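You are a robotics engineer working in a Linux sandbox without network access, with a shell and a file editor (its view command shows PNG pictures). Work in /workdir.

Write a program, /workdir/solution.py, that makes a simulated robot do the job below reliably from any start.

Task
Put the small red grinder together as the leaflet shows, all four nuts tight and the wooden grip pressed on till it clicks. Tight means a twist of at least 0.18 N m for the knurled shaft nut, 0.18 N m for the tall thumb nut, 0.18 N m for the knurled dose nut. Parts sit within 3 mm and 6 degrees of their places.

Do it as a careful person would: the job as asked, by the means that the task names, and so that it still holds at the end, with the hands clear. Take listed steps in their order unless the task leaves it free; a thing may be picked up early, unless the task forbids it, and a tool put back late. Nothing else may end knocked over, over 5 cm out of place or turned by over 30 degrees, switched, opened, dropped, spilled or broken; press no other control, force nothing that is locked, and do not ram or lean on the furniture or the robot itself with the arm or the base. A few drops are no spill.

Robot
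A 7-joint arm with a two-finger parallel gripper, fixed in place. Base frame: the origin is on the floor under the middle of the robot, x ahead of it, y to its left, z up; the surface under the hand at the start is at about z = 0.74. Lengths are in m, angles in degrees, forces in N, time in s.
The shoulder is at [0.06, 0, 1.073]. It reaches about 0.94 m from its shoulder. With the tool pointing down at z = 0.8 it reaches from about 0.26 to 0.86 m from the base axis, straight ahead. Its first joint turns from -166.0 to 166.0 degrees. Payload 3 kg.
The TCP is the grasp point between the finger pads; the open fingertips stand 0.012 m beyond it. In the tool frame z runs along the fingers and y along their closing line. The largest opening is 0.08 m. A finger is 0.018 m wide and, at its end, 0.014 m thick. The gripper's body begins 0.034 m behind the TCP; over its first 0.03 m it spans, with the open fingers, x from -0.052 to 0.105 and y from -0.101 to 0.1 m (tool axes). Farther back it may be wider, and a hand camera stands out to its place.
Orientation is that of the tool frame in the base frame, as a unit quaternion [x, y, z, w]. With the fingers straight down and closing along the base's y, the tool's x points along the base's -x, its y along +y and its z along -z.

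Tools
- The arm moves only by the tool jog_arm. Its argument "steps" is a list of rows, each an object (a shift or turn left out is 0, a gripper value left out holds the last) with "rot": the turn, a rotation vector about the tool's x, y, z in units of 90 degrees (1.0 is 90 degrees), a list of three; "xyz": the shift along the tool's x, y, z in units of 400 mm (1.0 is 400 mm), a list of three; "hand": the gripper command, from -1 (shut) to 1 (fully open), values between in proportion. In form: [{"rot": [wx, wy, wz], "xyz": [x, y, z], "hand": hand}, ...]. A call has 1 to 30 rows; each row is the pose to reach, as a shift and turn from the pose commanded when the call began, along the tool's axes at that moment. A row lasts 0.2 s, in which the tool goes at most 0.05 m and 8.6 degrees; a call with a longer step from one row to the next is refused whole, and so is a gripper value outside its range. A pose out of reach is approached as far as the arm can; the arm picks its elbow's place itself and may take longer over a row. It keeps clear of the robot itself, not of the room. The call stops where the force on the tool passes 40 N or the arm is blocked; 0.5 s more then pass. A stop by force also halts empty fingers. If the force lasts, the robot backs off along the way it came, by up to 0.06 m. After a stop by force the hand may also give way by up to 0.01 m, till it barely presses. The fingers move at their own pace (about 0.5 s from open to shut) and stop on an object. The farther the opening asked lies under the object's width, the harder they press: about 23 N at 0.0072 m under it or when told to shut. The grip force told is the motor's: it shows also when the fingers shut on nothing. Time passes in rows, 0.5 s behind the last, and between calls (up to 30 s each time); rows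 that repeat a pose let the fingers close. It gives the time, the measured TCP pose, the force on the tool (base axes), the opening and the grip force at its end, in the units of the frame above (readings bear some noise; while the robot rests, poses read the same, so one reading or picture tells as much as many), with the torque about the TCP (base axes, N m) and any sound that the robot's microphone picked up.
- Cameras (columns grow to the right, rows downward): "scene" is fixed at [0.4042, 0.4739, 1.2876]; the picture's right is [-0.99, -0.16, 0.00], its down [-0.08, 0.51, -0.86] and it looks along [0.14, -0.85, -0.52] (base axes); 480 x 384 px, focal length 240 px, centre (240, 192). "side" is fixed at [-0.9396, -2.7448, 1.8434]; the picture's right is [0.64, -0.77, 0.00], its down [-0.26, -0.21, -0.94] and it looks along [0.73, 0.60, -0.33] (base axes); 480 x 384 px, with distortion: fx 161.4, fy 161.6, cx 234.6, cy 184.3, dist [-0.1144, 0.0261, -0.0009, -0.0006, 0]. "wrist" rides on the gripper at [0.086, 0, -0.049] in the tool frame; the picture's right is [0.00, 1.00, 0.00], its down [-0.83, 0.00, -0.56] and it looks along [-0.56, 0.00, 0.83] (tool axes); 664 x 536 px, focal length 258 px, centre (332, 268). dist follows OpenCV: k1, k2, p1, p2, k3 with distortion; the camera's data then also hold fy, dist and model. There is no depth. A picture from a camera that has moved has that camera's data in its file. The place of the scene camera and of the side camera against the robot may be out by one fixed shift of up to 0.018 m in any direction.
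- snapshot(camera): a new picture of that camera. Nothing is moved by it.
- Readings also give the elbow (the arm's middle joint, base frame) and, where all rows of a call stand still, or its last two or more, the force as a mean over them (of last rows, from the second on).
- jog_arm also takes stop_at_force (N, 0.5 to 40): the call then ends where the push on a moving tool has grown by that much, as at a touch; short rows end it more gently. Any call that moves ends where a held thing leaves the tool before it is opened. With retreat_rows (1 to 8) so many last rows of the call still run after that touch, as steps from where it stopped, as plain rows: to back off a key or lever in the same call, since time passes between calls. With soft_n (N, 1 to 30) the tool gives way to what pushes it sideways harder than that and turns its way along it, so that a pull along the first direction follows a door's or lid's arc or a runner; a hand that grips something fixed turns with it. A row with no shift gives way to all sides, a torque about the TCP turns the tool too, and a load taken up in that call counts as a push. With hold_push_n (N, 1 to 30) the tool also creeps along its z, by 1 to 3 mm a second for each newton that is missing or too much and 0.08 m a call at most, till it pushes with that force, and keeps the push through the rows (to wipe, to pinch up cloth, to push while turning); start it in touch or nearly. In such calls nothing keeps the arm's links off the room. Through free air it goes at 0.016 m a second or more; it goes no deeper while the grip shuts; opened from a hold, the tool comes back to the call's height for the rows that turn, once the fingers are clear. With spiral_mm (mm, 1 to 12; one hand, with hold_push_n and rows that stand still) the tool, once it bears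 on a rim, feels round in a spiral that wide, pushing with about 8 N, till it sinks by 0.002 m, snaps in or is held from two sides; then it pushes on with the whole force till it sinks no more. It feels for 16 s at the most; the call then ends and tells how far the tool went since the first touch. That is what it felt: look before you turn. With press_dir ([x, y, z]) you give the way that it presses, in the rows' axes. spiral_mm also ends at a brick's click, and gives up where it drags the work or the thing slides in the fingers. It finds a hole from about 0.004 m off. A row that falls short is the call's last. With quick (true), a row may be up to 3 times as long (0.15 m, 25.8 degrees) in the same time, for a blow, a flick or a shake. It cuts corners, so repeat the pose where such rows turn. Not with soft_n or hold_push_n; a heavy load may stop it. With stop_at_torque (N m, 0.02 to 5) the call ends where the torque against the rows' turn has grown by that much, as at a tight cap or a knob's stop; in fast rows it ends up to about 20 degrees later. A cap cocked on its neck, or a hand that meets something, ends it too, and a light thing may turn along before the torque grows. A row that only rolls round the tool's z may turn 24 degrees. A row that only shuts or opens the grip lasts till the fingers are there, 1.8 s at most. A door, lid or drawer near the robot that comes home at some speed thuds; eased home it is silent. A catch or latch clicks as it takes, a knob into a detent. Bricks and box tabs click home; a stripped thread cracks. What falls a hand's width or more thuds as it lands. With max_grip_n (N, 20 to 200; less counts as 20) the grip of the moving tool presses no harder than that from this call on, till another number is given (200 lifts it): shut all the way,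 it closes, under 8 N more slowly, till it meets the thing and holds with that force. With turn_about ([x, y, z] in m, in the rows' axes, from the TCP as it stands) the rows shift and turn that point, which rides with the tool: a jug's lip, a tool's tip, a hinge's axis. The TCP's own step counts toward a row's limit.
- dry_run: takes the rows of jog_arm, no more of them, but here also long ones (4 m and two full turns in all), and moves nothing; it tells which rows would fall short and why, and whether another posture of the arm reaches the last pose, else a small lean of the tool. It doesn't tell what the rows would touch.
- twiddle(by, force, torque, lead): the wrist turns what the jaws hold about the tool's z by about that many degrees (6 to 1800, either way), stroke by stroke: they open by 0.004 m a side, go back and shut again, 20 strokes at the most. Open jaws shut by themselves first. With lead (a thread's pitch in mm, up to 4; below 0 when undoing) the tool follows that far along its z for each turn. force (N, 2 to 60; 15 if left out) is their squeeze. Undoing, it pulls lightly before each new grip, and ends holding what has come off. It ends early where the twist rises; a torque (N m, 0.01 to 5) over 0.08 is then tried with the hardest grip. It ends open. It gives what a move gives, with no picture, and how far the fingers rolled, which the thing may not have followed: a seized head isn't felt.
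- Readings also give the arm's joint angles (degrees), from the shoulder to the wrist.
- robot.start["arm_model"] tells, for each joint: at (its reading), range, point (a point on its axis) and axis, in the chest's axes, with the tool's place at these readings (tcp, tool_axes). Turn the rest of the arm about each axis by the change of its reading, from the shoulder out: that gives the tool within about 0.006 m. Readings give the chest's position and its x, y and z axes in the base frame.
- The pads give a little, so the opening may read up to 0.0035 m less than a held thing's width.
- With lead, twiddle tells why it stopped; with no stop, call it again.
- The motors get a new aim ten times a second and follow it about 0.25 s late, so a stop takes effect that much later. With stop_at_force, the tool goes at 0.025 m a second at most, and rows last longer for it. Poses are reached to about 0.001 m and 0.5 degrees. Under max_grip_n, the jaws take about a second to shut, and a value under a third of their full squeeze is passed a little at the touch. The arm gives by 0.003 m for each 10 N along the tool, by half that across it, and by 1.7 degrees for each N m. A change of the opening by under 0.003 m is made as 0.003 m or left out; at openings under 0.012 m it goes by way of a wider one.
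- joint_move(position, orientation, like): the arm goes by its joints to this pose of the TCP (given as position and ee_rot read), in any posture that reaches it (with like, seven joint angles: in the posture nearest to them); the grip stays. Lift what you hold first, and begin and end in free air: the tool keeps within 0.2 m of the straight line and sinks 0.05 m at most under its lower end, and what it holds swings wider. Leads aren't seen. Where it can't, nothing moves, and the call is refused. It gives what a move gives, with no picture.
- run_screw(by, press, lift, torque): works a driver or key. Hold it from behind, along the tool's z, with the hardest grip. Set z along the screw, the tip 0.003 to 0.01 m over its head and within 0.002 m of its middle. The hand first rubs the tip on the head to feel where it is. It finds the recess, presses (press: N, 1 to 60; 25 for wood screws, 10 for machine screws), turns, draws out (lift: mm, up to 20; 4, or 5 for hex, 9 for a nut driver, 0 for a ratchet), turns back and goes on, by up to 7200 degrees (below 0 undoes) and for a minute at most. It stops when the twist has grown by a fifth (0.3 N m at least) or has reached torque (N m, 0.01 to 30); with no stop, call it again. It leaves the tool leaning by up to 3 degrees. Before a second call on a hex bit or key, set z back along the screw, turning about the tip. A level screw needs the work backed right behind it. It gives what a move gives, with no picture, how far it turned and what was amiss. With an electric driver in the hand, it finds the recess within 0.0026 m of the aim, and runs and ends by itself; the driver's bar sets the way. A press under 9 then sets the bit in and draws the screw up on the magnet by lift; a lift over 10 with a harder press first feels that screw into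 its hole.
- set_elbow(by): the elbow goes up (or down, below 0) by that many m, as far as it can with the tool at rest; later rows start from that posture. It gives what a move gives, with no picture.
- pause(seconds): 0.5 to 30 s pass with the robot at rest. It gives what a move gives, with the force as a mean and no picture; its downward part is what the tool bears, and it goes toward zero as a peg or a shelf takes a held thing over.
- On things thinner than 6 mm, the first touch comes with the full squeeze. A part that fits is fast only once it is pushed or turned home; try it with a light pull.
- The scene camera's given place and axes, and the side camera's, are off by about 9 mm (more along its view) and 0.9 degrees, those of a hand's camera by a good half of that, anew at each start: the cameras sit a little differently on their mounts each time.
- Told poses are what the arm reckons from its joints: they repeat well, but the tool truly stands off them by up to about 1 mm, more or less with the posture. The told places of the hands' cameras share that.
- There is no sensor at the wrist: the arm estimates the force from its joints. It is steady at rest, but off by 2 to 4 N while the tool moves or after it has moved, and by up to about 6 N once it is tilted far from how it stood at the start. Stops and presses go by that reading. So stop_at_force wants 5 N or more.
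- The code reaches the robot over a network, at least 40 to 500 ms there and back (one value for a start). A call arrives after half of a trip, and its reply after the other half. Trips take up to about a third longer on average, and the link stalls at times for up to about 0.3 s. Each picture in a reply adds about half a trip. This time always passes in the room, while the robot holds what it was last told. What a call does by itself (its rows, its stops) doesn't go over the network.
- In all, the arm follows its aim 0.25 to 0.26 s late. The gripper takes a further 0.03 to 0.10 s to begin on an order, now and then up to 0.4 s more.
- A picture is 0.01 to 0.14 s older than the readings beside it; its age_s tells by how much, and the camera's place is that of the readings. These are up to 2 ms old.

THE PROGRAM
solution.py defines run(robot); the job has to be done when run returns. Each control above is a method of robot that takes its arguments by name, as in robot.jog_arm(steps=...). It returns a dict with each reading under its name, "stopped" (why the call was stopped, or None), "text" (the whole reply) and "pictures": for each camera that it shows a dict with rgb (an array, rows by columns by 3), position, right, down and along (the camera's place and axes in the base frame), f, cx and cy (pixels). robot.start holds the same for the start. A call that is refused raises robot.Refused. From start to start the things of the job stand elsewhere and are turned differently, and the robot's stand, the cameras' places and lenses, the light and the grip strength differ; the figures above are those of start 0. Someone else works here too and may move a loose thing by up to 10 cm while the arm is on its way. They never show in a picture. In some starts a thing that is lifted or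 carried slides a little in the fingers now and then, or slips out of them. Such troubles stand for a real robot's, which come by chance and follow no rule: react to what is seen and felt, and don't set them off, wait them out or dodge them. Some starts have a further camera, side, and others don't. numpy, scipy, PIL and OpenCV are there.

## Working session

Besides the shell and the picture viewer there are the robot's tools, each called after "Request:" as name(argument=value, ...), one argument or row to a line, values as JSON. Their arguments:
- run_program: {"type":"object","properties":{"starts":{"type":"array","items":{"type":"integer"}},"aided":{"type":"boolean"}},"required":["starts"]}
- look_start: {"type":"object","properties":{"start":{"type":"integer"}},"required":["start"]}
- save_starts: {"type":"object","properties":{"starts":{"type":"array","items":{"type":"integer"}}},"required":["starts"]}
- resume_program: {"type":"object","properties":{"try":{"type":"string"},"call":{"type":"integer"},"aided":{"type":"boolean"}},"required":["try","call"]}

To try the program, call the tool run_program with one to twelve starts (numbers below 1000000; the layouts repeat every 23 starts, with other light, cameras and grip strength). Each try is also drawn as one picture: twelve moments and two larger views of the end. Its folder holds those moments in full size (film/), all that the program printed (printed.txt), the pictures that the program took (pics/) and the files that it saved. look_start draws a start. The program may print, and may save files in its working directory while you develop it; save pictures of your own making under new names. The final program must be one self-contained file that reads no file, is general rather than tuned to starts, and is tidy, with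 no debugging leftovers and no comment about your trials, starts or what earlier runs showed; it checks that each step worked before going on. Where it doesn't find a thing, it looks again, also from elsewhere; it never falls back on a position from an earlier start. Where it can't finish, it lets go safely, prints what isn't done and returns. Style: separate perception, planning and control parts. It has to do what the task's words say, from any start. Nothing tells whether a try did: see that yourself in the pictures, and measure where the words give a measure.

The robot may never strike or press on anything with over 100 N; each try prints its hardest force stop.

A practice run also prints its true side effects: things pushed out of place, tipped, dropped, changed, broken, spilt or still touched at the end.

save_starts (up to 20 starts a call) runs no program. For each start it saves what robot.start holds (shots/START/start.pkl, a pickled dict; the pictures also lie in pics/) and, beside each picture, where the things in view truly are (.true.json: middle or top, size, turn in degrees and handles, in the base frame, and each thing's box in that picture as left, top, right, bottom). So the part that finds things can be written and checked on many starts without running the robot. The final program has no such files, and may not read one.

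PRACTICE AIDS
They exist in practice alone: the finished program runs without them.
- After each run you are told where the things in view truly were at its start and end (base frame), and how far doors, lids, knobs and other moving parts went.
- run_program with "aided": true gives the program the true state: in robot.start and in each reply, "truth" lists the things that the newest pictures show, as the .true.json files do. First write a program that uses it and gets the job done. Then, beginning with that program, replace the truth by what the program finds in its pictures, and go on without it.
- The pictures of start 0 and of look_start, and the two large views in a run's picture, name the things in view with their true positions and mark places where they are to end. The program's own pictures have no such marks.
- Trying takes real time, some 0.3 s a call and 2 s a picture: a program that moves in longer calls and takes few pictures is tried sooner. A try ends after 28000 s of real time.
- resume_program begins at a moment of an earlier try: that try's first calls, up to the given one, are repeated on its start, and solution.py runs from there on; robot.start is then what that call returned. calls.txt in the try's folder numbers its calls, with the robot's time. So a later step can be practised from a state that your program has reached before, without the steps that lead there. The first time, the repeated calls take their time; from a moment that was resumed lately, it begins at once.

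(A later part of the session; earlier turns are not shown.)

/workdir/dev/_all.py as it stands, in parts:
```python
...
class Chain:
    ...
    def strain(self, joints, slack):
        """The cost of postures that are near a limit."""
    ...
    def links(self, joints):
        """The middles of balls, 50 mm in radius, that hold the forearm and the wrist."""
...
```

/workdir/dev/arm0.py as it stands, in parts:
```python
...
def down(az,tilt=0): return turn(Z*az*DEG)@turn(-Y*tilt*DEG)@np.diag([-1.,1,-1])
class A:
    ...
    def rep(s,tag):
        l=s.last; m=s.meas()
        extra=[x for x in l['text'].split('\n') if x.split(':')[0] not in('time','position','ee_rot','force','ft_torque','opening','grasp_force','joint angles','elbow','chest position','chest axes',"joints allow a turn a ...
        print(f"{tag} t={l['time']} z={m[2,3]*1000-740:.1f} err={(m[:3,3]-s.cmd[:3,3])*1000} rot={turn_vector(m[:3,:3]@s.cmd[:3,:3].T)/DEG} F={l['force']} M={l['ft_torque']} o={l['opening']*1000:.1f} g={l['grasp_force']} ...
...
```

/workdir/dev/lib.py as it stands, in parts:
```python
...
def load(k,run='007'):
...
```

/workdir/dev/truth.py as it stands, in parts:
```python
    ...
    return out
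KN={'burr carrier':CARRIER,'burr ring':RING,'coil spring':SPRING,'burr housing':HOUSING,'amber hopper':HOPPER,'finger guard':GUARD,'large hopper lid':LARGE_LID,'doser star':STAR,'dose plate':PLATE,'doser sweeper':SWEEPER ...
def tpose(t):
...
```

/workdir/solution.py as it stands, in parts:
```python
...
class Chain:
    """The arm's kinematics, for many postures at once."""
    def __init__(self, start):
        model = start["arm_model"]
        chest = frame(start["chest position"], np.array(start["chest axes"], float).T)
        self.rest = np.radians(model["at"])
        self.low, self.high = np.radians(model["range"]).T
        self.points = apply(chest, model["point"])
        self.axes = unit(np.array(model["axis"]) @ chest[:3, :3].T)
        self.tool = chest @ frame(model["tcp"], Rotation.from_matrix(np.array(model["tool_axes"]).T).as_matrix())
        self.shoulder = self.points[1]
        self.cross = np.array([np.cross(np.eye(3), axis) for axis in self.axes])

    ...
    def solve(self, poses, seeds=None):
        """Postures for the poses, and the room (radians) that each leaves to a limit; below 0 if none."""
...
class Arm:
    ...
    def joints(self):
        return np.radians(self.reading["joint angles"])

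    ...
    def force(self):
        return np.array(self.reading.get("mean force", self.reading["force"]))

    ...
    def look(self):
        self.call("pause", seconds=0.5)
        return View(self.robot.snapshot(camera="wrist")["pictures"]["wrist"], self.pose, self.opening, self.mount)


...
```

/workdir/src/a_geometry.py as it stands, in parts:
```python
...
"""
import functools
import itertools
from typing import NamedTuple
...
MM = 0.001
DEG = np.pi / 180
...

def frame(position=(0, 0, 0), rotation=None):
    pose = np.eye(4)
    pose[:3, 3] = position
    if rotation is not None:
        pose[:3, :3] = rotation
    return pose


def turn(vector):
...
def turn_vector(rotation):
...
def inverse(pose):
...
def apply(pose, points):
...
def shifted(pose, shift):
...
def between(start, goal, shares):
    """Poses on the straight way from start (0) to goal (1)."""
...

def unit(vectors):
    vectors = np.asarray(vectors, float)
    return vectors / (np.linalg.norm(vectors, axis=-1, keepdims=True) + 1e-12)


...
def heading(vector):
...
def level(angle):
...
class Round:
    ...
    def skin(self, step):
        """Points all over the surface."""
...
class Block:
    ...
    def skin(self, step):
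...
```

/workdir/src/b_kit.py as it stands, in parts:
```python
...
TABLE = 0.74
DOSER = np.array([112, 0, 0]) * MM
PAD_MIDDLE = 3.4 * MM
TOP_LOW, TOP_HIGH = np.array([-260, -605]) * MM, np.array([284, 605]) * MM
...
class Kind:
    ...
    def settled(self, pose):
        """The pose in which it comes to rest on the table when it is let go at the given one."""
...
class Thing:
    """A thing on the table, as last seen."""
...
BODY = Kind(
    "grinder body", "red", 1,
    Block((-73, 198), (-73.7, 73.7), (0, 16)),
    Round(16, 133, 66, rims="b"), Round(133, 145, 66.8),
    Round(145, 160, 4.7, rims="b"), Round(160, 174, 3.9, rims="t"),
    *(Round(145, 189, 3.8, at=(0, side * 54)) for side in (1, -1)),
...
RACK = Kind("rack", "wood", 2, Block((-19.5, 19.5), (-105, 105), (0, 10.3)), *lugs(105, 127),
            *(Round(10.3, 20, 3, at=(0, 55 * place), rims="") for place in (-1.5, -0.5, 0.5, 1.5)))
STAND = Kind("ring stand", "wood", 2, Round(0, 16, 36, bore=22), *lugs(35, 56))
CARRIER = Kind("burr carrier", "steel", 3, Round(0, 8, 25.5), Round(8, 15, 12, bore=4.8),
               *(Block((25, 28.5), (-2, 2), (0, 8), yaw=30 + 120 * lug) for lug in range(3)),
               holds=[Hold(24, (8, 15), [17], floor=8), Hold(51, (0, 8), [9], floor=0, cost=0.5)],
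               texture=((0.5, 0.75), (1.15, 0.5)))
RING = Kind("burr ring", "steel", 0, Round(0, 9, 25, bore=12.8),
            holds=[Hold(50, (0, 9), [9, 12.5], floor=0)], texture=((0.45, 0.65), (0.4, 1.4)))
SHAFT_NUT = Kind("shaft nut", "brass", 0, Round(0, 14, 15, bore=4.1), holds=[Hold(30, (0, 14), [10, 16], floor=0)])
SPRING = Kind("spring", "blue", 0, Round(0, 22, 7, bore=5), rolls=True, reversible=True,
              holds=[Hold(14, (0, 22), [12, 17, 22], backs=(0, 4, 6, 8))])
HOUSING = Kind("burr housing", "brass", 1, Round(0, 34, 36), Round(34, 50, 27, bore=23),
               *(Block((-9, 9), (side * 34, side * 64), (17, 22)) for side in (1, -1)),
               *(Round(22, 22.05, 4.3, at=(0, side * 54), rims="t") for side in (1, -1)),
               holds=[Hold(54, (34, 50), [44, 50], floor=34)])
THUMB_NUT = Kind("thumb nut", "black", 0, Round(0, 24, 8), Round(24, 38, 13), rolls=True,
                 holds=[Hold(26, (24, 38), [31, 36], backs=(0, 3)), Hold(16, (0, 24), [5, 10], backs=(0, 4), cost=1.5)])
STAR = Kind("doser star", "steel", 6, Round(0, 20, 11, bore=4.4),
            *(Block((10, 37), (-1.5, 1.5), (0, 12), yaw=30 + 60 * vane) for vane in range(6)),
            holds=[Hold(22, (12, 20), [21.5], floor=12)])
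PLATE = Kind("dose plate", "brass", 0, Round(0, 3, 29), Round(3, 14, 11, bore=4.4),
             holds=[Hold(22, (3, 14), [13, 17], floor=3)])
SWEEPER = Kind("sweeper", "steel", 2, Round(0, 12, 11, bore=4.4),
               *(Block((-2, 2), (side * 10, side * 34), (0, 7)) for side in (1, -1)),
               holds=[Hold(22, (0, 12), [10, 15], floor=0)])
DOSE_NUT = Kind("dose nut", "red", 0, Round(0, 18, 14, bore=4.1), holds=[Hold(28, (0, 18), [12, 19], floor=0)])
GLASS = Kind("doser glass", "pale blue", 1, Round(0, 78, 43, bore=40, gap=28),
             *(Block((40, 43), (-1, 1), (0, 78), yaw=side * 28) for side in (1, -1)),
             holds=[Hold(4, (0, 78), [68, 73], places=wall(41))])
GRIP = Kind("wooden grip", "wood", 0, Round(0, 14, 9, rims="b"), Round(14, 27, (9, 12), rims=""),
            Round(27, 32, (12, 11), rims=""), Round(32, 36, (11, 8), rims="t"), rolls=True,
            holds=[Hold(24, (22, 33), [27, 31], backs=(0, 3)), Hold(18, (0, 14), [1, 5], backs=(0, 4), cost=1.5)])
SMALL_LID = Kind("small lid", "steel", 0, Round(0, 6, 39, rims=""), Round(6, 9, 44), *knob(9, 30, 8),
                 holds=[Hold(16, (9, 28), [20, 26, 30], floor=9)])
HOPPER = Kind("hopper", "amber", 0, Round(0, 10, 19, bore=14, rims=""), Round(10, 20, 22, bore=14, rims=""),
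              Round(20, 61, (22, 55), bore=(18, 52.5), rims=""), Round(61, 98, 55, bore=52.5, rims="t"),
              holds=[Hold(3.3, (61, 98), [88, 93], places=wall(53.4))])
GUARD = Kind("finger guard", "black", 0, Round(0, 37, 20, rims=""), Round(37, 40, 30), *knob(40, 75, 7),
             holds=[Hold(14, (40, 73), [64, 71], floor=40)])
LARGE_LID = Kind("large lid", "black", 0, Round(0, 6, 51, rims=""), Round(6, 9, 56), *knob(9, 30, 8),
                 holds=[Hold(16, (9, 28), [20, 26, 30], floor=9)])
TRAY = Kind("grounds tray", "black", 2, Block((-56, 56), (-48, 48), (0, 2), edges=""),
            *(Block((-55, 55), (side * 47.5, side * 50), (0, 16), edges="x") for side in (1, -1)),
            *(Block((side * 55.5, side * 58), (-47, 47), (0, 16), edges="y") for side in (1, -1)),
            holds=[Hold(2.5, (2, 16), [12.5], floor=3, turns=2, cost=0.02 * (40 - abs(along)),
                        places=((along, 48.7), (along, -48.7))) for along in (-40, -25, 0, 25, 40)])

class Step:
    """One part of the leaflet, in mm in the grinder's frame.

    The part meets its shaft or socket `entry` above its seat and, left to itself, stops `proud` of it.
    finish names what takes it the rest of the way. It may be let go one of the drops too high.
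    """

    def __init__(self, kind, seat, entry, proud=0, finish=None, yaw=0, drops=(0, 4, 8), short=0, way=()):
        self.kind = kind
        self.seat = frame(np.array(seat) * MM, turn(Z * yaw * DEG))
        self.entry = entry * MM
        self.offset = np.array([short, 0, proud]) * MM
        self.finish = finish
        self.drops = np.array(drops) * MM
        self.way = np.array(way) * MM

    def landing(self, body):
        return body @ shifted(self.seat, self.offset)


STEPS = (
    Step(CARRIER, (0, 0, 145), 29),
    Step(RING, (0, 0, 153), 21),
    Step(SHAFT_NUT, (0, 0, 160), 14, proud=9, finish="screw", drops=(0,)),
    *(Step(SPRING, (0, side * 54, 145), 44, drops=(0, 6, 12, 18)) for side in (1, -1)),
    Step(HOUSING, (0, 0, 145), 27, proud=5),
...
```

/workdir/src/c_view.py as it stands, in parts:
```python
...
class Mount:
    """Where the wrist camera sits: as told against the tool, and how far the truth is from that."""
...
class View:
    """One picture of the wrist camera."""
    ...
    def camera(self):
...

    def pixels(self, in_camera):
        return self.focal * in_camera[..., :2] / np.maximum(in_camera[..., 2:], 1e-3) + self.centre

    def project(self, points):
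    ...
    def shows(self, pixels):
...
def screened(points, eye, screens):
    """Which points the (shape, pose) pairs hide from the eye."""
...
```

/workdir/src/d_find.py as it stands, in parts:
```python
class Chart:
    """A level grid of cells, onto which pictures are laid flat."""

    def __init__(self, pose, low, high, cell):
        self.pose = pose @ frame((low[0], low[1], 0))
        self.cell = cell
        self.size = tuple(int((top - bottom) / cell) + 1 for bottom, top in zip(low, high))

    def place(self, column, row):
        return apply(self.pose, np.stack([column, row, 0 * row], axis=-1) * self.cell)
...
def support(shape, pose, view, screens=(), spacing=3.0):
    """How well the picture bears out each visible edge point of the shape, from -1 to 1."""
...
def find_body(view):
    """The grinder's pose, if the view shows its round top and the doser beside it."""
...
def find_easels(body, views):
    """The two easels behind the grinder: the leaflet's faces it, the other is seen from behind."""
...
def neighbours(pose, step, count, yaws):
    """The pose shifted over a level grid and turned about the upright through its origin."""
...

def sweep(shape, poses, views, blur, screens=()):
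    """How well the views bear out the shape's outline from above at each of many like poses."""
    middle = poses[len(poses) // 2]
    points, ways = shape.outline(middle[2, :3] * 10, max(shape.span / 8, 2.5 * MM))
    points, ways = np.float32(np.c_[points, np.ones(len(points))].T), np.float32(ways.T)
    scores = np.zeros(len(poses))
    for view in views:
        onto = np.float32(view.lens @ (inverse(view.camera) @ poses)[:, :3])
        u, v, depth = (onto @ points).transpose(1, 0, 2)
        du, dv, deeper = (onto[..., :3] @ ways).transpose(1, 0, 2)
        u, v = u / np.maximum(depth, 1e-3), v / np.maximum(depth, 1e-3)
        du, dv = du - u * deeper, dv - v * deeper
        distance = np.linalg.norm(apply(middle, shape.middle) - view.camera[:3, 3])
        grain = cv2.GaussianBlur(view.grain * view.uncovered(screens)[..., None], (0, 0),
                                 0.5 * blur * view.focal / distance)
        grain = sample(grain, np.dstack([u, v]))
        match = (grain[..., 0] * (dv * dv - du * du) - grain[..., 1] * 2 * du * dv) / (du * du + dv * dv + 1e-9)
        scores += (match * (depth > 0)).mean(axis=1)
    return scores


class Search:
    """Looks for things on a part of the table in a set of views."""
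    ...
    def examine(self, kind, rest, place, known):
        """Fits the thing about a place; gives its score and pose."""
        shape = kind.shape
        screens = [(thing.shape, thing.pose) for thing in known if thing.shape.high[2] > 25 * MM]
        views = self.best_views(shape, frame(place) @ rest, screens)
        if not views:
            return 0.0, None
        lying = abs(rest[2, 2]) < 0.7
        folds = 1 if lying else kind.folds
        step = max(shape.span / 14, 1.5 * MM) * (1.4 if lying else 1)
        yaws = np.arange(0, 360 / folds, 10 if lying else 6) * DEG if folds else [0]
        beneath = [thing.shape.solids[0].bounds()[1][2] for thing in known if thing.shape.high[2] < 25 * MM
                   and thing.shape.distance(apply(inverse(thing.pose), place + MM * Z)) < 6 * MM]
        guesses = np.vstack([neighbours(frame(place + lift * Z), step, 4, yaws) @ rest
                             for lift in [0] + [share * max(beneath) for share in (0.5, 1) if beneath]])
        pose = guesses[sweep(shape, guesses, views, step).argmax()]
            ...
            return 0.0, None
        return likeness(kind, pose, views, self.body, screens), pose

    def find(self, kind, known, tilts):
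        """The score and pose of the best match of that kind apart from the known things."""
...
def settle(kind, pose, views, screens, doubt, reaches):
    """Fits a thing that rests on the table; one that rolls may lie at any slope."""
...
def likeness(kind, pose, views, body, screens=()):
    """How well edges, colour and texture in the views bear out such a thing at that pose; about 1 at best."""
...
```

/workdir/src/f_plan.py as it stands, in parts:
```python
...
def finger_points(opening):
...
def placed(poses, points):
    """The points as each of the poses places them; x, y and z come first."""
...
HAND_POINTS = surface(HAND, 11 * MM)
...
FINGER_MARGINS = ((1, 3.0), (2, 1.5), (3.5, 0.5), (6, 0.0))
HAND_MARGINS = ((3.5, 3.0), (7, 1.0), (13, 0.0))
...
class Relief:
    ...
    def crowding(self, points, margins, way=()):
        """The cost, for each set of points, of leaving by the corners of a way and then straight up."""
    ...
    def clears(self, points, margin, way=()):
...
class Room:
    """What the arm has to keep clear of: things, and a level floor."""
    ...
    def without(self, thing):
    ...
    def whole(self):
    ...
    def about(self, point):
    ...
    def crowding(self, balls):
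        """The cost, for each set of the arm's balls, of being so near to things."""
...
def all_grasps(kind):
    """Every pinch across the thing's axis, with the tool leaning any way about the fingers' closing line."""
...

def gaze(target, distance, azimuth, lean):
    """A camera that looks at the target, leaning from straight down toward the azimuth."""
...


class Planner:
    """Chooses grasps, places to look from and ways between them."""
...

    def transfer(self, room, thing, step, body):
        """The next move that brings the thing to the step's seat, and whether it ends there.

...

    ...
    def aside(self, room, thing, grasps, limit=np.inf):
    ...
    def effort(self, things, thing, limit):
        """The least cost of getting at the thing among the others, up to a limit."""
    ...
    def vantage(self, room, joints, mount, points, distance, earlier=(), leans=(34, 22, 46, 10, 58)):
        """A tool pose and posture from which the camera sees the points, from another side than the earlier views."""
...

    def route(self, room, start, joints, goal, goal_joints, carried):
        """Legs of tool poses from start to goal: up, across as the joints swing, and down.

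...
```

```bash
cd /workdir
python3 - <<'EOF'
p='src/a_geometry.py'; s=open(p).read()
s=s.replace("import functools\n","import copy\nimport functools\n")
s=s.replace('''def unit(vectors):''','''def apart(first, second):
    """The distance and the angle between two poses."""
    return np.linalg.norm(first[:3, 3] - second[:3, 3]), np.linalg.norm(turn_vector(inverse(first) @ second))


def unit(vectors):''')
open(p,'w').write(s)
p='src/c_view.py'; s=open(p).read()
s=s.replace('''    def pixels(self, in_camera):''','''    def from_tool(self):
        """The same picture with the tool's frame for the world."""
        view = copy.copy(self)
        view.told, view.masks = self.mount.told, {}
        return view

    def pixels(self, in_camera):''')
open(p,'w').write(s)
p='src/d_find.py'; s=open(p).read()
s=s.replace('''def sweep(shape, poses, views, blur, screens=()):
    """How well the views bear out the shape's outline from above at each of many like poses."""
    middle = poses[len(poses) // 2]
    points, ways = shape.outline(middle[2, :3] * 10, max(shape.span / 8, 2.5 * MM))''','''def sweep(shape, poses, views, blur, screens=(), eye=10 * Z):
    """How well the views bear out the shape's outline, as it shows from the eye, at each of many like poses."""
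    middle = poses[len(poses) // 2]
    points, ways = shape.outline(apply(inverse(middle), eye), max(shape.span / 8, 2.5 * MM))''')
open(p,'w').write(s)
EOF
cat > src/d_know.py <<'EOF'


class Group:
    """Things that are fitted to the pictures as one, given in the frame of the first."""

    def __init__(self, things):
        self.members = [(thing.shape, inverse(things[0].pose) @ thing.pose) for thing in things]
        self.middle = apply(inverse(things[0].pose), things[-1].middle)

    def outline(self, eye, step):
        found = []
        for member in self.members:
            shape, pose = member
            points, ways = shape.outline(apply(inverse(pose), eye), step)
            points = apply(pose, points)
            seen = ~screened(points, eye, [other for other in self.members if other is not member])
            found.append((points[seen], ways[seen] @ pose[:3, :3].T))
        return tuple(map(np.vstack, zip(*found)))


def mean_support(shape, pose, views, screens=()):
    edges = np.concatenate([support(shape, pose, view, screens) for view in views])
    return edges.sum() / (len(edges) + 10)


def measure_load(load, views):
    """The pose of a held thing in the tool's frame, and how well the views bear it out.

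    It can have slid along the pads and swung about their closing line.
    """
    views, shape = [view.from_tool() for view in views], load.shape
    ticks, pad = np.arange(-6, 7) * 2 * MM, frame(PAD_MIDDLE * Z)
    slid = np.array([pad @ frame((x, 0, z), turn(Y * swing * DEG)) @ inverse(pad) @ load.pose
                     for swing in range(-30, 31, 6) for x in ticks for z in ticks])
    guess = slid[sweep(shape, slid, views, 2 * MM, eye=views[0].camera[:3, 3]).argmax()]
    found = []
    for pose, favour in ((load.pose, 0.06), (guess, 0.0)):
        axes = np.array([unit(np.cross(Y, pose[:3, 2])), Y, pose[:3, 2]]).T
        spread = np.r_[2 * MM, 0.4 * MM, 2 * MM, 0.7 * DEG, 2.5 * DEG, 3 * DEG * bool(load.kind.folds)]
        pose = fit(shape, pose, views, spread, (6, 5, 4, 3, 2.5, 2), axes=axes)
        found.append((mean_support(shape, pose, views) + favour, pose))
    score, pose = max(found, key=lambda entry: entry[0])
    return pose, score


class Bench:
    """What is known of the things on the table."""

    def __init__(self, body):
        self.body = Thing(BODY, body)
        self.things = [self.body]
        self.fitted = []
        self.missing = list(INVENTORY)
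        self.decoys = []

    def loose(self, kind):
        return [thing for thing in self.things if thing.loose and thing.kind is kind]

    def screens(self, thing=None):
        return [(other.shape, other.pose) for other in self.things if other is not thing and other.high[2] > TABLE + 25 * MM]

    def calibrate(self, views):
        """Finds how the camera sits on the hand, and with that the grinder's pose, from views all round it."""
        pose = frame(np.r_[self.body.pose[:2, 3], TABLE], self.body.pose[:3, :3])
        self.body.move(fit(BODY.shape, pose, views, np.r_[8 * MM, 8 * MM, 0, 0, 0, 2 * DEG], (10, 8, 6, 4, 3, 2, 1.5, 1.2),
                           mount_spread=np.r_[[5 * MM] * 3, [0.5 * DEG] * 3]))
        return mean_support(BODY.shape, self.body.pose, views)

    def search(self, views, least, about=None):
        """Looks for the missing things, all over the table or about a point."""
        low, high = TOP_LOW, TOP_HIGH
        if about is not None:
            middle = apply(inverse(self.body.pose), about)[:2]
            low, high = np.clip([middle - 0.2, middle + 0.2], TOP_LOW, TOP_HIGH)
        search = Search(self.body.pose, views, low, high)
        for kind in sorted(self.missing, key=INVENTORY.index):
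            known = self.things + [decoy for decoy in self.decoys if decoy.kind is kind and least < 0.5]
            score, pose = search.find(kind, known, (0, 85, 180)[:1 + kind.rolls + (kind.rolls > kind.reversible)])
            if score >= least:
                self.missing.remove(kind)
                self.things.append(Thing(kind, pose, loose=bool(kind.holds)))

    def lose(self, thing):
        self.things.remove(thing)
        self.missing.append(thing.kind)
        self.decoys.append(thing)

    def confirm(self, thing, views):
        """Measures a loose thing anew; tells whether it is there, or None if the views do not show its place."""
        screens, points = self.screens(thing), apply(thing.pose, thing.shape.skin(thing.shape.span / 2))
        views = [view for view in views if np.mean(view.shows(view.project(points))
                                                   & ~screened(points, view.camera[:3, 3], screens)) > 0.6]
        if not views:
            return None
        pose = settle(thing.kind, thing.pose, views, screens, 2 * MM, (5, 4, 3, 2, 1.5))
        if likeness(thing.kind, pose, views, self.body.pose, screens) < 0.3:
            return False
        thing.move(pose)
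        return True

    def review(self, views, about):
        """Checks the loose things near a point, and follows those that are seen to have moved."""
        near = [thing for thing in self.things if thing.loose and np.linalg.norm(thing.middle - about) < 0.16 + thing.shape.span]
        gone = [thing for thing in near if self.confirm(thing, views) is False]
        for thing in gone:
            self.lose(thing)
        if gone:
            self.search(views, 0.5, about)

    def sighted_body(self, views, screens):
        """The grinder's pose as these views show it, which takes up the arm's small errors in this posture."""
        return fit(Group([self.body] + self.fitted), self.body.pose, views, np.r_[[MM] * 3, [0.15 * DEG] * 3],
                   (4, 3, 2, 1.5), screens)

    def inspect(self, kind, pose, views):
        """Measures a part that should be on the grinder at about that pose; gives its pose and how well it shows."""
        body = self.sighted_body(views, [(kind.shape, pose)])
        seen = body @ inverse(self.body.pose)
        screens = [(thing.shape, seen @ thing.pose) for thing in [self.body] + self.fitted if thing.kind not in SEE_THROUGH]
        spread = np.r_[1.5 * MM, 1.5 * MM, 3 * MM, 2 * DEG, 2 * DEG, 4 * DEG * bool(kind.folds)]
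        pose = fit(kind.shape, seen @ pose, views, spread, (6, 5, 4, 3, 2, 1.5), screens)
        return inverse(seen) @ pose, mean_support(kind.shape, pose, views, screens)
EOF
python3 - <<'EOF'
p='src/b_kit.py'; s=open(p).read()
s=s.replace('''

class Step:''','''
# All that is to be found besides the body and the easels, the easiest first.
INVENTORY = (TRAY, LARGE_LID, HOPPER, GLASS, SMALL_LID, HOUSING, RACK, STAND, GUARD, PLATE, CARRIER, RING, STAR,
             SWEEPER, SHAFT_NUT, DOSE_NUT, THUMB_NUT, THUMB_NUT, GRIP, SPRING, SPRING)
SEE_THROUGH = GLASS, HOPPER


class Step:''')
open(p,'w').write(s)
p='src/f_plan.py'; s=open(p).read()
s=s.replace('''    def route(self''','''    def stance(self, room, tools, opening):
        """Of some tool poses, the one that has the most room and the easiest posture, with that posture."""
        postures, slack = self.chain.solve(tools)
        near = room.about(tools[0, :3, 3])
        costs = (self.chain.strain(postures, slack) + room.crowding(self.chain.links(postures))
                 + near.crowding(placed(tools, HAND_POINTS), HAND_MARGINS)
                 + near.crowding(placed(tools, finger_points(opening)), FINGER_MARGINS))
        return (tools[costs.argmin()], postures[costs.argmin()]) if costs.min() < np.inf else None

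    def route(self''')
open(p,'w').write(s)
EOF
cat > src/g_arm.py <<'EOF'


# ======================================================================================
# Control
# ======================================================================================

class Setback(Exception):
    """Something went otherwise than planned."""


class Arm:
    """The robot's controls in terms of poses."""

    def __init__(self, robot):
        self.robot = robot
        self.reading = robot.start
        self.aim = self.pose
        self.chain = Chain(robot.start)
        self.mount = Mount()

    @property
    def pose(self):
        return frame(self.reading["position"], Rotation.from_quat(self.reading["ee_rot"]).as_matrix())

    @property
    def joints(self):
        return np.radians(self.reading["joint angles"])

    @property
    def opening(self):
        return self.reading["opening"]

    def said(self, words):
        return words in self.reading["text"]

    def call(self, control, **arguments):
        try:
            self.reading = getattr(self.robot, control)(**arguments)
        except self.robot.Refused as refusal:
            raise Setback(f"{control} was refused: {refusal}") from refusal

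    def follow(self, legs, step=35 * MM, **guards):
        """Takes the tool through the poses of each leg, resting between legs; tells whether nothing stopped it."""
        way = [self.aim]
        for leg in legs:
            poses = np.array([way[-1], *leg])
            moves = [apart(first, second) for first, second in zip(poses, poses[1:])]
            rows = np.r_[0, np.cumsum([max(shift / step, swing / (7 * DEG)) + 1e-9 for shift, swing in moves])]
            if rows[-1] * step > 0.05 * MM:
                way += [way[-1]] * 2 * (len(way) > 1)
                for place in np.interp(np.linspace(0, rows[-1], int(rows[-1]) + 2)[1:], rows, np.arange(len(rows))):
                    index = min(int(place), len(leg) - 1)
                    way.append(between(poses[index], poses[index + 1], [place - index])[0])
        for first in range(1, len(way), 30):
            poses = np.array(way[first:first + 30])
            rows = [{"xyz": (move[:3, 3] / 0.4).tolist(), "rot": (turn_vector(move) / (90 * DEG)).tolist()}
                    for move in inverse(self.aim) @ poses]
            self.call("jog_arm", steps=rows, **guards)
            self.aim = self.pose if self.reading["stopped"] else poses[-1]
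            if self.reading["stopped"]:
                return False
        return True

    def feel(self, goal, force=6.0):
        """Moves slowly and straight toward the goal till something is in the way; tells whether it got there."""
        if self.follow([[goal]], 5 * MM, stop_at_force=force):
            return True
        return apart(self.pose, goal)[0] < 1 * MM

    def search_hole(self, force):
        """Presses down and feels round in a spiral."""
        self.call("jog_arm", steps=[{}] * 3, hold_push_n=force, spiral_mm=4, press_dir=(-self.aim[2, :3]).tolist())
        self.aim = self.pose

    def twiddle(self, angle, lead):
        self.call("twiddle", by=angle, force=20, torque=0.3, lead=lead / MM)
        self.aim = self.pose

    def spread(self, opening):
        self.call("jog_arm", steps=[{"hand": float(np.clip(opening / (40 * MM) - 1, -1, 1))}])

    def look(self):
        self.call("pause", seconds=0.5)
        return View(self.robot.snapshot(camera="wrist")["pictures"]["wrist"], self.pose, self.opening, self.mount)
EOF
cat > src/h_fit.py <<'EOF'


class Fitter:
    """Does the job: looks about, and fits the parts one by one."""

    def __init__(self, robot):
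        self.arm = Arm(robot)
        self.planner = Planner(self.arm.chain)
        self.bench = None
        self.load = None
        self.grip = None

    @property
    def room(self):
        """Till the table has been surveyed, the hand stays above all that may stand on it."""
        if self.bench is None or len(self.bench.things) == 1:
            return Room(self.bench.things if self.bench else [], TABLE + 0.27)
        return Room(self.bench.things)

    # Moving

    def travel(self, goal, joints):
        room, carried = self.room, finger_points(round(self.arm.opening, 3))
        if self.load:
            carried = np.vstack([carried, apply(self.load.pose, self.load.shape.skin(6 * MM))])
        legs = self.planner.route(room, self.arm.aim, self.arm.joints, goal, joints, carried)
        if legs is None:
            raise Setback("there is no free way")
        tight = not room.whole.clears(placed(goal[None], np.vstack([HAND_POINTS, carried])), 12)[0]
        arrived = self.arm.follow(legs[:2] if tight else legs) and (not tight or self.arm.feel(goal, 8))
        self.check_load()
        if not arrived or apart(self.arm.pose, goal)[0] > 4 * MM:
            raise Setback("the arm was stopped on its way")

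    def check_load(self):
        if self.load and abs(self.arm.opening - self.grip) > 5 * MM:
            raise Setback(f"the {self.load.kind.name} slipped out")

    def leave(self, way, height):
        """Draws the tool out by the corners of a way, then up till the fingers are so high."""
        start = self.arm.aim
        for corner in way:
            self.arm.feel(shifted(start, corner), 12)
        self.arm.feel(raised(self.arm.aim, height), 12)

    # Looking

    def view(self, points, distance, earlier=(), **wishes):
        stance = self.planner.vantage(self.room, self.arm.joints, self.arm.mount, points, distance, earlier, **wishes)
        if stance is None:
            return []
        self.travel(*stance)
        return [self.arm.look()]

    def views(self, points, distance, count, **wishes):
        views = []
        for _ in range(count):
            views += self.view(points, distance, views, **wishes)
        return views

    def explore(self):
        """Finds the grinder, calibrates the camera on it and surveys the table."""
        arm = self.arm
        body = find_body(View(arm.robot.start["pictures"]["wrist"], arm.pose, arm.opening, arm.mount))
        ahead = heading(arm.pose[:3, 3])
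        for reach, azimuth in itertools.product((0.62, 0.5, 0.75), ahead + np.radians([0, 40, -40, -80, 80])):
            if body is None:
                for view in self.view(np.array([reach * level(azimuth) + (TABLE + 0.1) * Z]), 0.4):
                    body = find_body(view)
        if body is None:
            raise Setback("the grinder is not to be seen")
        self.bench = Bench(body)
        views = self.views(apply(body, np.array([[45, 0, 190]]) * MM), 0.2, 5)
        self.bench.calibrate(views)
        views += self.survey()
        self.bench.things += find_easels(self.bench.body.pose, views)
        self.bench.search(views, 0.5)
        self.bench.search(views, 0.3)

    def survey(self):
        patch = np.array(list(itertools.product((-60, 0, 60), (-80, 0, 80), [5])))
        places = ([(180, y, 0) for y in range(-450, 451, 225)] + [(-50, y, 0) for y in (420, 180)]
                  + [(-150, 0, 0)] + [(-50, y, 0) for y in (-180, -420)])
        return [view for place in places for view in
                self.view(apply(self.bench.body.pose, (patch + place) * MM), 0.38, leans=(22, 34, 10, 46))]

    def seek(self, kind, about):
        """Looks for a missing thing, first near where it was and then all over the table."""
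        if about is not None:
            patch = about * [1, 1, 0] + np.array([0.08 * level(angle) + (TABLE + 0.01) * Z for angle in range(6)])
            self.bench.search(self.views(patch, 0.3, 3), 0.5, about)
        if not self.bench.loose(kind):
            views = self.survey()
            self.bench.search(views, 0.5)
            self.bench.search(views, 0.3)
        if not self.bench.loose(kind):
            raise Setback(f"the {kind.name} is not to be seen")

    def examine(self, thing):
        """Has a close look at a loose thing and its neighbours."""
        views = self.view(apply(thing.pose, thing.shape.skin(thing.shape.span / 2)), 0.15 + thing.shape.span)
        self.bench.review(views, thing.middle)
        if thing not in self.bench.things:
            raise Setback(f"the {thing.kind.name} is not where it was")
        return views

    # Handling

    def pick(self, thing, access, views):
        arm, before = self.arm, thing.pose
        tool = access.thing.pose @ access.grasp
        entry = shifted(tool, access.open_way[-1] if access.open_way else 0)
        arm.spread(access.opening)
        self.travel(raised(entry, thing.high[2] + 25 * MM), access.joints)
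        there = self.bench.confirm(thing, views + [arm.look()])
        if not there or apart(before, thing.pose)[0] > 3 * MM:
            raise Setback(f"the {thing.kind.name} is not where it was")
        correction = thing.pose @ inverse(before)
        arm.follow([[raised(correction @ entry, thing.high[2] + 20 * MM)]])
        if not all(arm.feel(correction @ pose) for pose in [entry] * bool(access.open_way) + [tool]):
            self.leave(access.open_way, thing.high[2] + 25 * MM)
            raise Setback(f"something is in the way to the {thing.kind.name}")
        arm.spread(0)
        if not -4.5 * MM < arm.opening - access.width < 2.5 * MM:
            arm.spread(access.opening)
            self.leave(access.open_way, thing.high[2] + 25 * MM)
            raise Setback(f"the fingers did not close well on the {thing.kind.name}")
        self.bench.things.remove(thing)
        self.load, self.grip = Thing(thing.kind, inverse(access.grasp)), arm.opening
        start = arm.aim
        for corner in [*access.held_way, (access.held_way[-1] if access.held_way else 0) + 25 * MM * Z]:
            arm.feel(shifted(start, corner), 12)
        self.check_load()
        self.load.move(measure_load(self.load, [arm.look()])[0])

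    def bring(self, access, above):
        """Carries the load to so far above its place; gives the tool's pose for the place as seen from there."""
        place = shifted(access.thing.pose, access.held_way[-1] if access.held_way else 0)
        self.travel(shifted(place @ inverse(self.load.pose), above * Z), access.joints)
        view = self.arm.look()
        self.load.move(measure_load(self.load, [view])[0])
        return view

    def release(self, access, pose, loose):
        thing = Thing(self.load.kind, pose, loose)
        self.arm.spread(access.opening)
        self.load = None
        self.leave(access.open_way, thing.high[2] + 20 * MM)
        return thing

    def set_down(self, access):
        """Puts the load on the table."""
        self.bring(access, 25 * MM)
        tool = access.thing.pose @ inverse(self.load.pose)
        self.arm.follow([[shifted(tool, 15 * MM * Z)]])
        self.arm.feel(shifted(tool, -1 * MM * Z), 5)
        self.bench.things.append(self.release(access, self.load.kind.settled(access.thing.pose), True))

    def insert(self, step, access):
        """Lowers the load onto its seat and lets go."""
        arm, bench = self.arm, self.bench
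        drop = access.thing.pose[2, 3] - step.landing(bench.body.pose)[2, 3]
        clear = step.entry - step.offset[2] - drop
        view = self.bring(access, clear + 12 * MM)
        body = bench.sighted_body([view], [(self.load.shape, view.tool @ self.load.pose)])
        tool = body @ inverse(bench.body.pose) @ access.thing.pose @ inverse(self.load.pose)
        corners = [shifted(tool, corner) for corner in access.held_way[::-1]]
        arm.follow([[shifted((corners + [tool])[0], (clear + 5 * MM) * Z)]])
        for corner in corners:
            arm.feel(corner)
        arm.feel(shifted(tool, (0 if drop else -2 * MM) * Z))
        if arm.pose[2, 3] - tool[2, 3] > 2.5 * MM:
            arm.search_hole(8)
        short = arm.pose[2, 3] - tool[2, 3]
        self.check_load()
        return self.release(access, shifted(step.landing(bench.body.pose), short * Z * (short > 2.5 * MM)), False)

    def upright(self, point, opening):
        """Goes over a point with the tool pointing down."""
        tools = np.array([frame(point, turn(Z * yaw * DEG) @ np.diag([-1.0, 1, -1])) for yaw in range(0, 360, 15)])
        stance = self.planner.stance(self.room, tools, opening)
        if stance is None:
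            raise Setback("there is no room for the hand")
        self.arm.spread(opening)
        self.travel(shifted(stance[0], 25 * MM * Z), stance[1])
        return stance[0]

    def screw(self, step, nut):
        """Runs a nut down its thread and tightens it."""
        arm, seat = self.arm, self.bench.body.pose @ step.seat
        above = nut.shape.high[2] + 3 * MM
        tool = self.upright(nut.pose[:3, 3] + above * Z, 2 * nut.shape.high[0] + 12 * MM)
        arm.feel(tool)
        for _ in range(8):
            left = arm.pose[2, 3] - above - seat[2, 3]
            arm.twiddle(float(np.clip(360 * left / PITCH, 360, 1800)), PITCH if left > 0.6 * MM else 0.1 * PITCH)
            if arm.said("torque asked for"):
                break
        nut.move(seat)
        self.leave((), nut.high[2] + 20 * MM)

    def press(self, step, thing):
        seat = self.bench.body.pose @ step.seat
        tool = self.upright(thing.pose[:3, 3] + (thing.shape.high[2] + 20 * MM) * Z, 0)
        self.arm.feel(frame(seat[:3, 3] + (thing.shape.high[2] + 2 * MM) * Z, tool[:3, :3]), 28)
        thing.move(seat)
        self.leave((), thing.high[2] + 20 * MM)

    def push(self, step, thing):
        body = self.bench.body.pose
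        end = apply(body @ step.seat, [thing.shape.high[0], 0, 10 * MM])
        turns = [body[:3, :3] @ turn(Y * lean * DEG) @ np.diag([-flip, flip, -1.0]) for lean in (20, 30) for flip in (1, -1)]
        tools = np.array([frame(end, rotation) @ frame((9 * MM * np.sign(rotation[2, 0]) * -1, 0, -12 * MM)) for rotation in turns])
        stance = self.planner.stance(self.room.without(thing), tools, 0)
        start = shifted(stance[0], (step.offset[0] + 15 * MM) * body[:3, 0])
        self.arm.spread(0)
        self.travel(shifted(start, 30 * MM * Z), stance[1])
        self.arm.feel(start)
        self.arm.feel(stance[0])
        thing.move(body @ step.seat)
        self.leave([20 * MM * body[:3, 0]], thing.high[2] + 30 * MM)

    def fit(self, step):
        bench, kind, last = self.bench, step.kind, None
        for _ in range(12):
            try:
                if not bench.loose(kind):
                    self.seek(kind, last)
                thing = min(bench.loose(kind), key=lambda thing: self.planner.effort(bench.things, thing, 12))
                last = thing.middle
                views = self.examine(thing)
                move, direct = self.planner.transfer(self.room, thing, step, bench.body.pose)
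                if move is None:
                    raise Setback(f"the hand cannot get at the {kind.name}")
                if np.linalg.norm(move.pick.thing.middle - thing.middle) > MM:
                    thing = move.pick.thing
                    views = self.examine(thing)
                    move = self.planner.aside(self.room, thing, all_grasps(thing.kind))
                self.pick(thing, move.pick, views)
                if not direct:
                    self.set_down(move.place)
                    continue
                part = self.insert(step, move.place)
                bench.things.append(part)
                if step.finish:
                    getattr(self, step.finish)(step, part)
                views = self.views(apply(part.pose, part.shape.skin(part.shape.span / 2)), 0.13 + part.shape.span, 2)
                bench.inspect(kind, part.pose, views)
                bench.fitted.append(part)
                return
            except Setback as setback:
                print(setback)
                if self.load:
                    raise

    def assemble(self):
        self.explore()
        for step in STEPS:
            self.fit(step)


def run(robot):
    Fitter(robot).assemble()
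EOF
python3 - <<'EOF'
p='src/f_plan.py'; s=open(p).read()
s=s.replace('''def gaze(''','''def raised(tool, height):
    """The tool's pose lifted, if need be, till the fingertips are at that height."""
    return shifted(tool, max(0.0, height - apply(tool, finger_points(30 * MM))[:, 2].min()) * Z)


def gaze(''')
open(p,'w').write(s)
p='src/b_kit.py'; s=open(p).read()
s=s.replace("DOSER = np.array([112, 0, 0]) * MM\n","PITCH = 1.25 * MM\n")
open(p,'w').write(s)
EOF
cat > dev/spy.py <<'EOF'
# ---- development harness (never part of the final file) ----
import pickle,time,traceback,sys as _sys
np.set_printoptions(precision=1,suppress=True,linewidth=200)
LOG=[]; REPLIES=[]; STATES={}; F=None
def log(*a):
    LOG.append(' '.join(map(str,a)))
def B(p): return apply(inverse(F.bench.body.pose),p)*1000 if F.bench else np.array(p)*1000
def lean_of(T): return np.degrees(np.arccos(np.clip(abs(T[2,2]),0,1)))
_SKIP=('time','position','ee_rot','force','ft_torque','opening','grasp_force','joint angles','elbow','chest position','chest axes',"joints allow a turn about the tool's z of",'mean force','stops so far','truth')
class Spy:
    def __init__(s,r,n=0): s.r=r; s.start=r.start; s.Refused=r.Refused; s.n=n; s.truth=None
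    def __getattr__(s,name):
        def f(**kw):
            s.n+=1
            try: rep=getattr(s.r,name)(**kw)
            except s.r.Refused as e: log(f'  #{s.n} {name} REFUSED {e}'); REPLIES.append((s.n,name,kw,str(e))); raise
            keep={k:v for k,v in rep.items() if k!='pictures'}
            keep['pictures']={c:{k:v for k,v in p.items() if k!='rgb'} for c,p in (rep.get('pictures') or {}).items()}
            REPLIES.append((s.n,name,kw,keep))
            if name=='snapshot':
                s.truth=rep.get('truth'); log(f'  #{s.n} snap')
            elif name!='pause':
                T=frame(rep['position'],Rotation.from_quat(rep['ee_rot']).as_matrix())
                extra=[x[:150] for x in rep['text'].split('\n') if x.split(':')[0] not in _SKIP]
                args={k:(len(v) if k=='steps' else round(v,2) if isinstance(v,float) else v) for k,v in kw.items() if k!='press_dir'}
                hand=kw.get('steps',[{}])[0].get('hand')
                log(f"  #{s.n} {name[:4]}{list(args.values())}{'' if hand is None else ' h%.0f'%((hand+1)*40)} t{rep['time']:.0f} {B(T[:3,3])} l{lean_of(T):.0f} F{np.array(rep['force'])} o{rep['opening']*1000:.1f} g{rep['grasp_force']:.0f} q{np.round(rep['joint angles']).astype(int)}",*extra)
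            return rep
        return f
def _wrap(owner,name,before=None,after=None):
    orig=owner[name] if isinstance(owner,dict) else getattr(owner,name)
    def f(*a,**k):
        note=before(*a,**k) if before else None
        t=time.process_time(); r=orig(*a,**k)
        if after: after(r,note,time.process_time()-t,*a,**k)
        return r
    if isinstance(owner,dict): owner[name]=f
    else: setattr(owner,name,f)
def _diff(a,b,R=np.eye(3)): return f"d{R.T@(b[:3,3]-a[:3,3])*1000} r{R.T@turn_vector(b@inverse(a))/DEG}"
def _acc(a):
    T=a.thing.pose@a.grasp; return f"c{a.cost:.1f} lean{lean_of(T):.0f} w{a.width*1000:.0f} o{a.opening*1000:.0f}{'B' if a.open_way else ''}{'S' if a.held_way else ''} at{B(a.thing.middle)} q{np.degrees(a.joints).round().astype(int)}"
def _truth(kind,p):
    names={'spring':'coil spring','shaft nut':'knurled shaft nut','thumb nut':'tall thumb nut','sweeper':'doser sweeper','dose nut':'knurled dose nut','wooden grip':'wooden lever grip','small lid':'small doser lid','hopper':'amber hopper','large lid':'large hopper lid'}
    c=[t for t in F.arm.robot.truth or [] if t['name']==names.get(kind.name,kind.name)]
    if not c: return ''
    t=min(c,key=lambda t:np.linalg.norm(t['centre']-p)); return f"TRUTH{B(t['centre'])} off{B(t['centre'])-B(p)} tilt{t.get('tilt')} yaw{t['yaw']-90-heading(F.bench.body.pose[:3,0])/DEG:.0f}"
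_lk=[0]
_wrap(globals(),'likeness',None,lambda r,n,t,*a,**k:_lk.__setitem__(0,r))
_wrap(globals(),'measure_load',None,lambda r,n,t,load,views:log(f" load {load.kind.name} s{r[1]:.2f}",_diff(load.pose,r[0]),_truth(load.kind,apply(views[-1].tool@r[0],load.shape.middle))))
_wrap(Bench,'calibrate',None,lambda r,n,t,b,v:log(f" calib s{r:.2f} n{len(v)} body",b.body.pose[:3,3]*1000,heading(b.body.pose[:3,0])/DEG,'mount',v[0].mount.error[:3,3]*1000,turn_vector(v[0].mount.error)/DEG))
_wrap(Bench,'search',lambda b,*a:list(b.things),lambda r,n,t,b,v,least,about=None:log(f" search {least} {t:.0f}s found",[f"{x.kind.name}{B(x.middle).round().astype(int)}" for x in b.things if x not in n],'missing',[k.name for k in b.missing]))
_wrap(Bench,'confirm',lambda b,th,v:th.pose,lambda r,n,t,b,th,v:log(f" confirm {th.kind.name} {r} s{_lk[0]:.2f} n{len(v)}",_diff(n,th.pose),_truth(th.kind,th.middle) if len(v)>1 else '') if r is not None and (len(v)>1 or not r or _lk[0]<.45 or apart(n,th.pose)[0]>2*MM) else None)
_wrap(Bench,'sighted_body',None,lambda r,n,t,b,*a:log(" body",_diff(b.body.pose,r,r[:3,:3])))
_wrap(Bench,'inspect',None,lambda r,n,t,b,kind,pose,v:log(f" inspect {kind.name} s{r[1]:.2f} at{B(r[0][:3,3])}",_diff(pose,r[0],b.body.pose[:3,:3]),_truth(kind,apply(r[0],kind.shape.middle))))
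_wrap(Planner,'transfer',None,lambda r,n,t,*a:log(f" plan {t:.0f}s",r[0] and f"{r[0].pick.thing.kind.name} {'direct' if r[1] else 'ASIDE'} {r[0].cost:.1f} [{_acc(r[0].pick)}] -> [{_acc(r[0].place)}]"))
def _pack(t): return t.kind.name,t.pose,t.loose
def _state():
    b=F.bench; return dict(n=F.arm.robot.n,things=[_pack(t) for t in b.things],fitted=[b.things.index(t) for t in b.fitted],missing=[k.name for k in b.missing],aim=F.arm.aim,mount=(F.arm.mount.samples[-9:],F.arm.mount.told,F.arm.mount.error),first=FIRST)
def _step(f,step):
    i=STEPS.index(step); STATES[i]=_state(); log(f"== step {i} {step.kind.name} (call {F.arm.robot.n})"); _save()
    if i>=globals().get('STOP',99): raise SystemExit
_wrap(Fitter,'fit',_step)
_init=Setback.__init__
Setback.__init__=lambda s,*a:(log(' SETBACK',*a),_init(s,*a))[1]
def _save():
    open('log.txt','w').write('\n'.join(LOG)+'\n'); pickle.dump(dict(replies=REPLIES,states=STATES,first=FIRST),open('trace.pkl','wb'))
def _restore(F,S):
    K={k.name:k for k in globals().values() if isinstance(k,Kind)}
    b=F.bench=Bench(S['things'][0][1]); b.things+=[Thing(K[n],p,l) for n,p,l in S['things'][1:]]; b.fitted=[b.things[i] for i in S['fitted']]; b.missing=[K[n] for n in S['missing']]
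    F.arm.aim=S['aim']; F.arm.mount.samples,F.arm.mount.told,F.arm.mount.error=S['mount']
def run(robot):
    global F,FIRST
    S=globals().get('RESUME'); spy=Spy(robot,S['n'] if S else 0)
    FIRST=S['first'] if S else {k:v for k,v in robot.start.items() if k!='pictures'}
    try:
        if S:
            spy.start=FIRST; F=Fitter(spy); _restore(F,S); spy.pause(seconds=0.5); F.arm.reading=REPLIES[-1][3]
            if 'experiment' in globals(): experiment(F)
            else:
                F.explore=lambda:None; F.fetch_early=lambda:None; fit0=F.fit; F.fit=lambda step:fit0(step) if STEPS.index(step)>=S['step'] else True
                F.assemble()
        else:
            F=Fitter(spy); F.assemble()
    except SystemExit: pass
    except Exception: log(traceback.format_exc()); print(traceback.format_exc()[-600:])
    try: STATES['end']=_state()
    except Exception: pass
    log('hardest',[r[3].get('stops so far') for r in REPLIES if isinstance(r[3],dict) and 'stops so far' in r[3]][-1:]); _save()
EOF
cat > dev/build.py <<'EOF'
"""build.py [spy] [stop=N] [resume=RUN:STEP] [extra.py]"""
import sys,glob,pickle,base64
src=''.join(open(f).read() for f in sorted(glob.glob('src/*.py')))
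for a in sys.argv[1:]:
    if a=='spy': src+='\n\n'+open('dev/spy.py').read()
    elif a.startswith('stop='): src+=f'\nSTOP={a[5:]}\n'
    elif a.startswith('resume='):
        run,step=a[7:].split(':'); S=pickle.load(open(f'runs/{run}/trace.pkl','rb'))['states'][step if step=='end' else int(step)]; S['step']=99 if step=='end' else int(step)
        src+=f'\nimport base64\nRESUME=pickle.loads(base64.b64decode({base64.b64encode(pickle.dumps(S))!r}))\n'; print('resume call',S['n'])
    else: src+='\n\n'+open(a).read()
compile(src,'solution.py','exec')
open('solution.py','w').write(src); print(len(src.splitlines()),'lines')
EOF
python3 dev/build.py spy stop=3
```

```text
2009 lines
```

Request:
run_program(
  starts=[11],
  aided=true,
)

```text
start 11: the program ran to its end; ended at 346 s after 135 calls; force stops 0; side effects: none; picture: runs/008_start11/film.png
truly, at the start (base frame, m): burr carrier middle [0.188, 0.731, 0.747], turned 160.0 degrees; burr ring middle [0.109, 0.655, 0.744], turned 96.0 degrees; coil spring middle [0.204, 0.374, 0.751], turned 118.0 degrees; coil spring middle [0.205, 0.662, 0.751], turned 59.0 degrees; burr housing middle [0.026, 0.784, 0.765], turned 48.0 degrees; amber hopper middle [0.375, 0.665, 0.789], turned 134.0 degrees; finger guard middle [0.269, 0.802, 0.778], turned 93.0 degrees; large hopper lid middle [0.627, 0.387, 0.755], turned -26.0 degrees; doser star middle [0.288, 0.227, 0.75], turned -98.0 degrees; dose plate middle [0.577, 0.218, 0.747], turned 43.0 degrees; doser sweeper middle [0.57, 0.126, 0.746], turned -136.0 degrees; doser glass middle [0.77, 0.168, 0.779], turned 54.0 degrees; small doser lid middle [0.611, 0.043, 0.755], turned -109.0 degrees; grounds tray middle [0.447, 0.27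, 0.748], turned -49.0 degrees; knurled shaft nut middle [-0.02, 0.537, 0.747], turned 17.0 degrees; tall thumb nut middle [0.252, 0.529, 0.753], turned -119.0 degrees
truly, at the end (base frame, m): burr carrier middle [0.426, 0.455, 0.892], turned -40.0 degrees; burr ring middle [0.427, 0.456, 0.897], turned -39.0 degrees; coil spring middle [0.204, 0.374, 0.751], turned 118.0 degrees; coil spring middle [0.205, 0.662, 0.751], turned 59.0 degrees; burr housing middle [0.026, 0.784, 0.765], turned 48.0 degrees; amber hopper middle [0.375, 0.665, 0.789], turned 134.0 degrees; finger guard middle [0.269, 0.802, 0.778], turned 93.0 degrees; large hopper lid middle [0.627, 0.387, 0.755], turned -26.0 degrees; doser glass middle [0.77, 0.168, 0.779], turned 54.0 degrees; small doser lid middle [0.611, 0.043, 0.755], turned -109.0 degrees; grounds tray middle [0.447, 0.27, 0.748], turned -49.0 degrees; knurled shaft nut middle [0.428, 0.456, 0.909], turned -104.0 degrees; tall thumb nut middle [0.252, 0.529, 0.753], turned -119.0 degrees; tall thumb nut middle [0.204, 0.476, 0.753], turned -65.0 degrees; wooden lever grip middle [0.0, 0.647, 0.751], turned 119.0 degrees; leaflet middle [0.574, 0.772, 0.873], turned 135.0 degrees
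```

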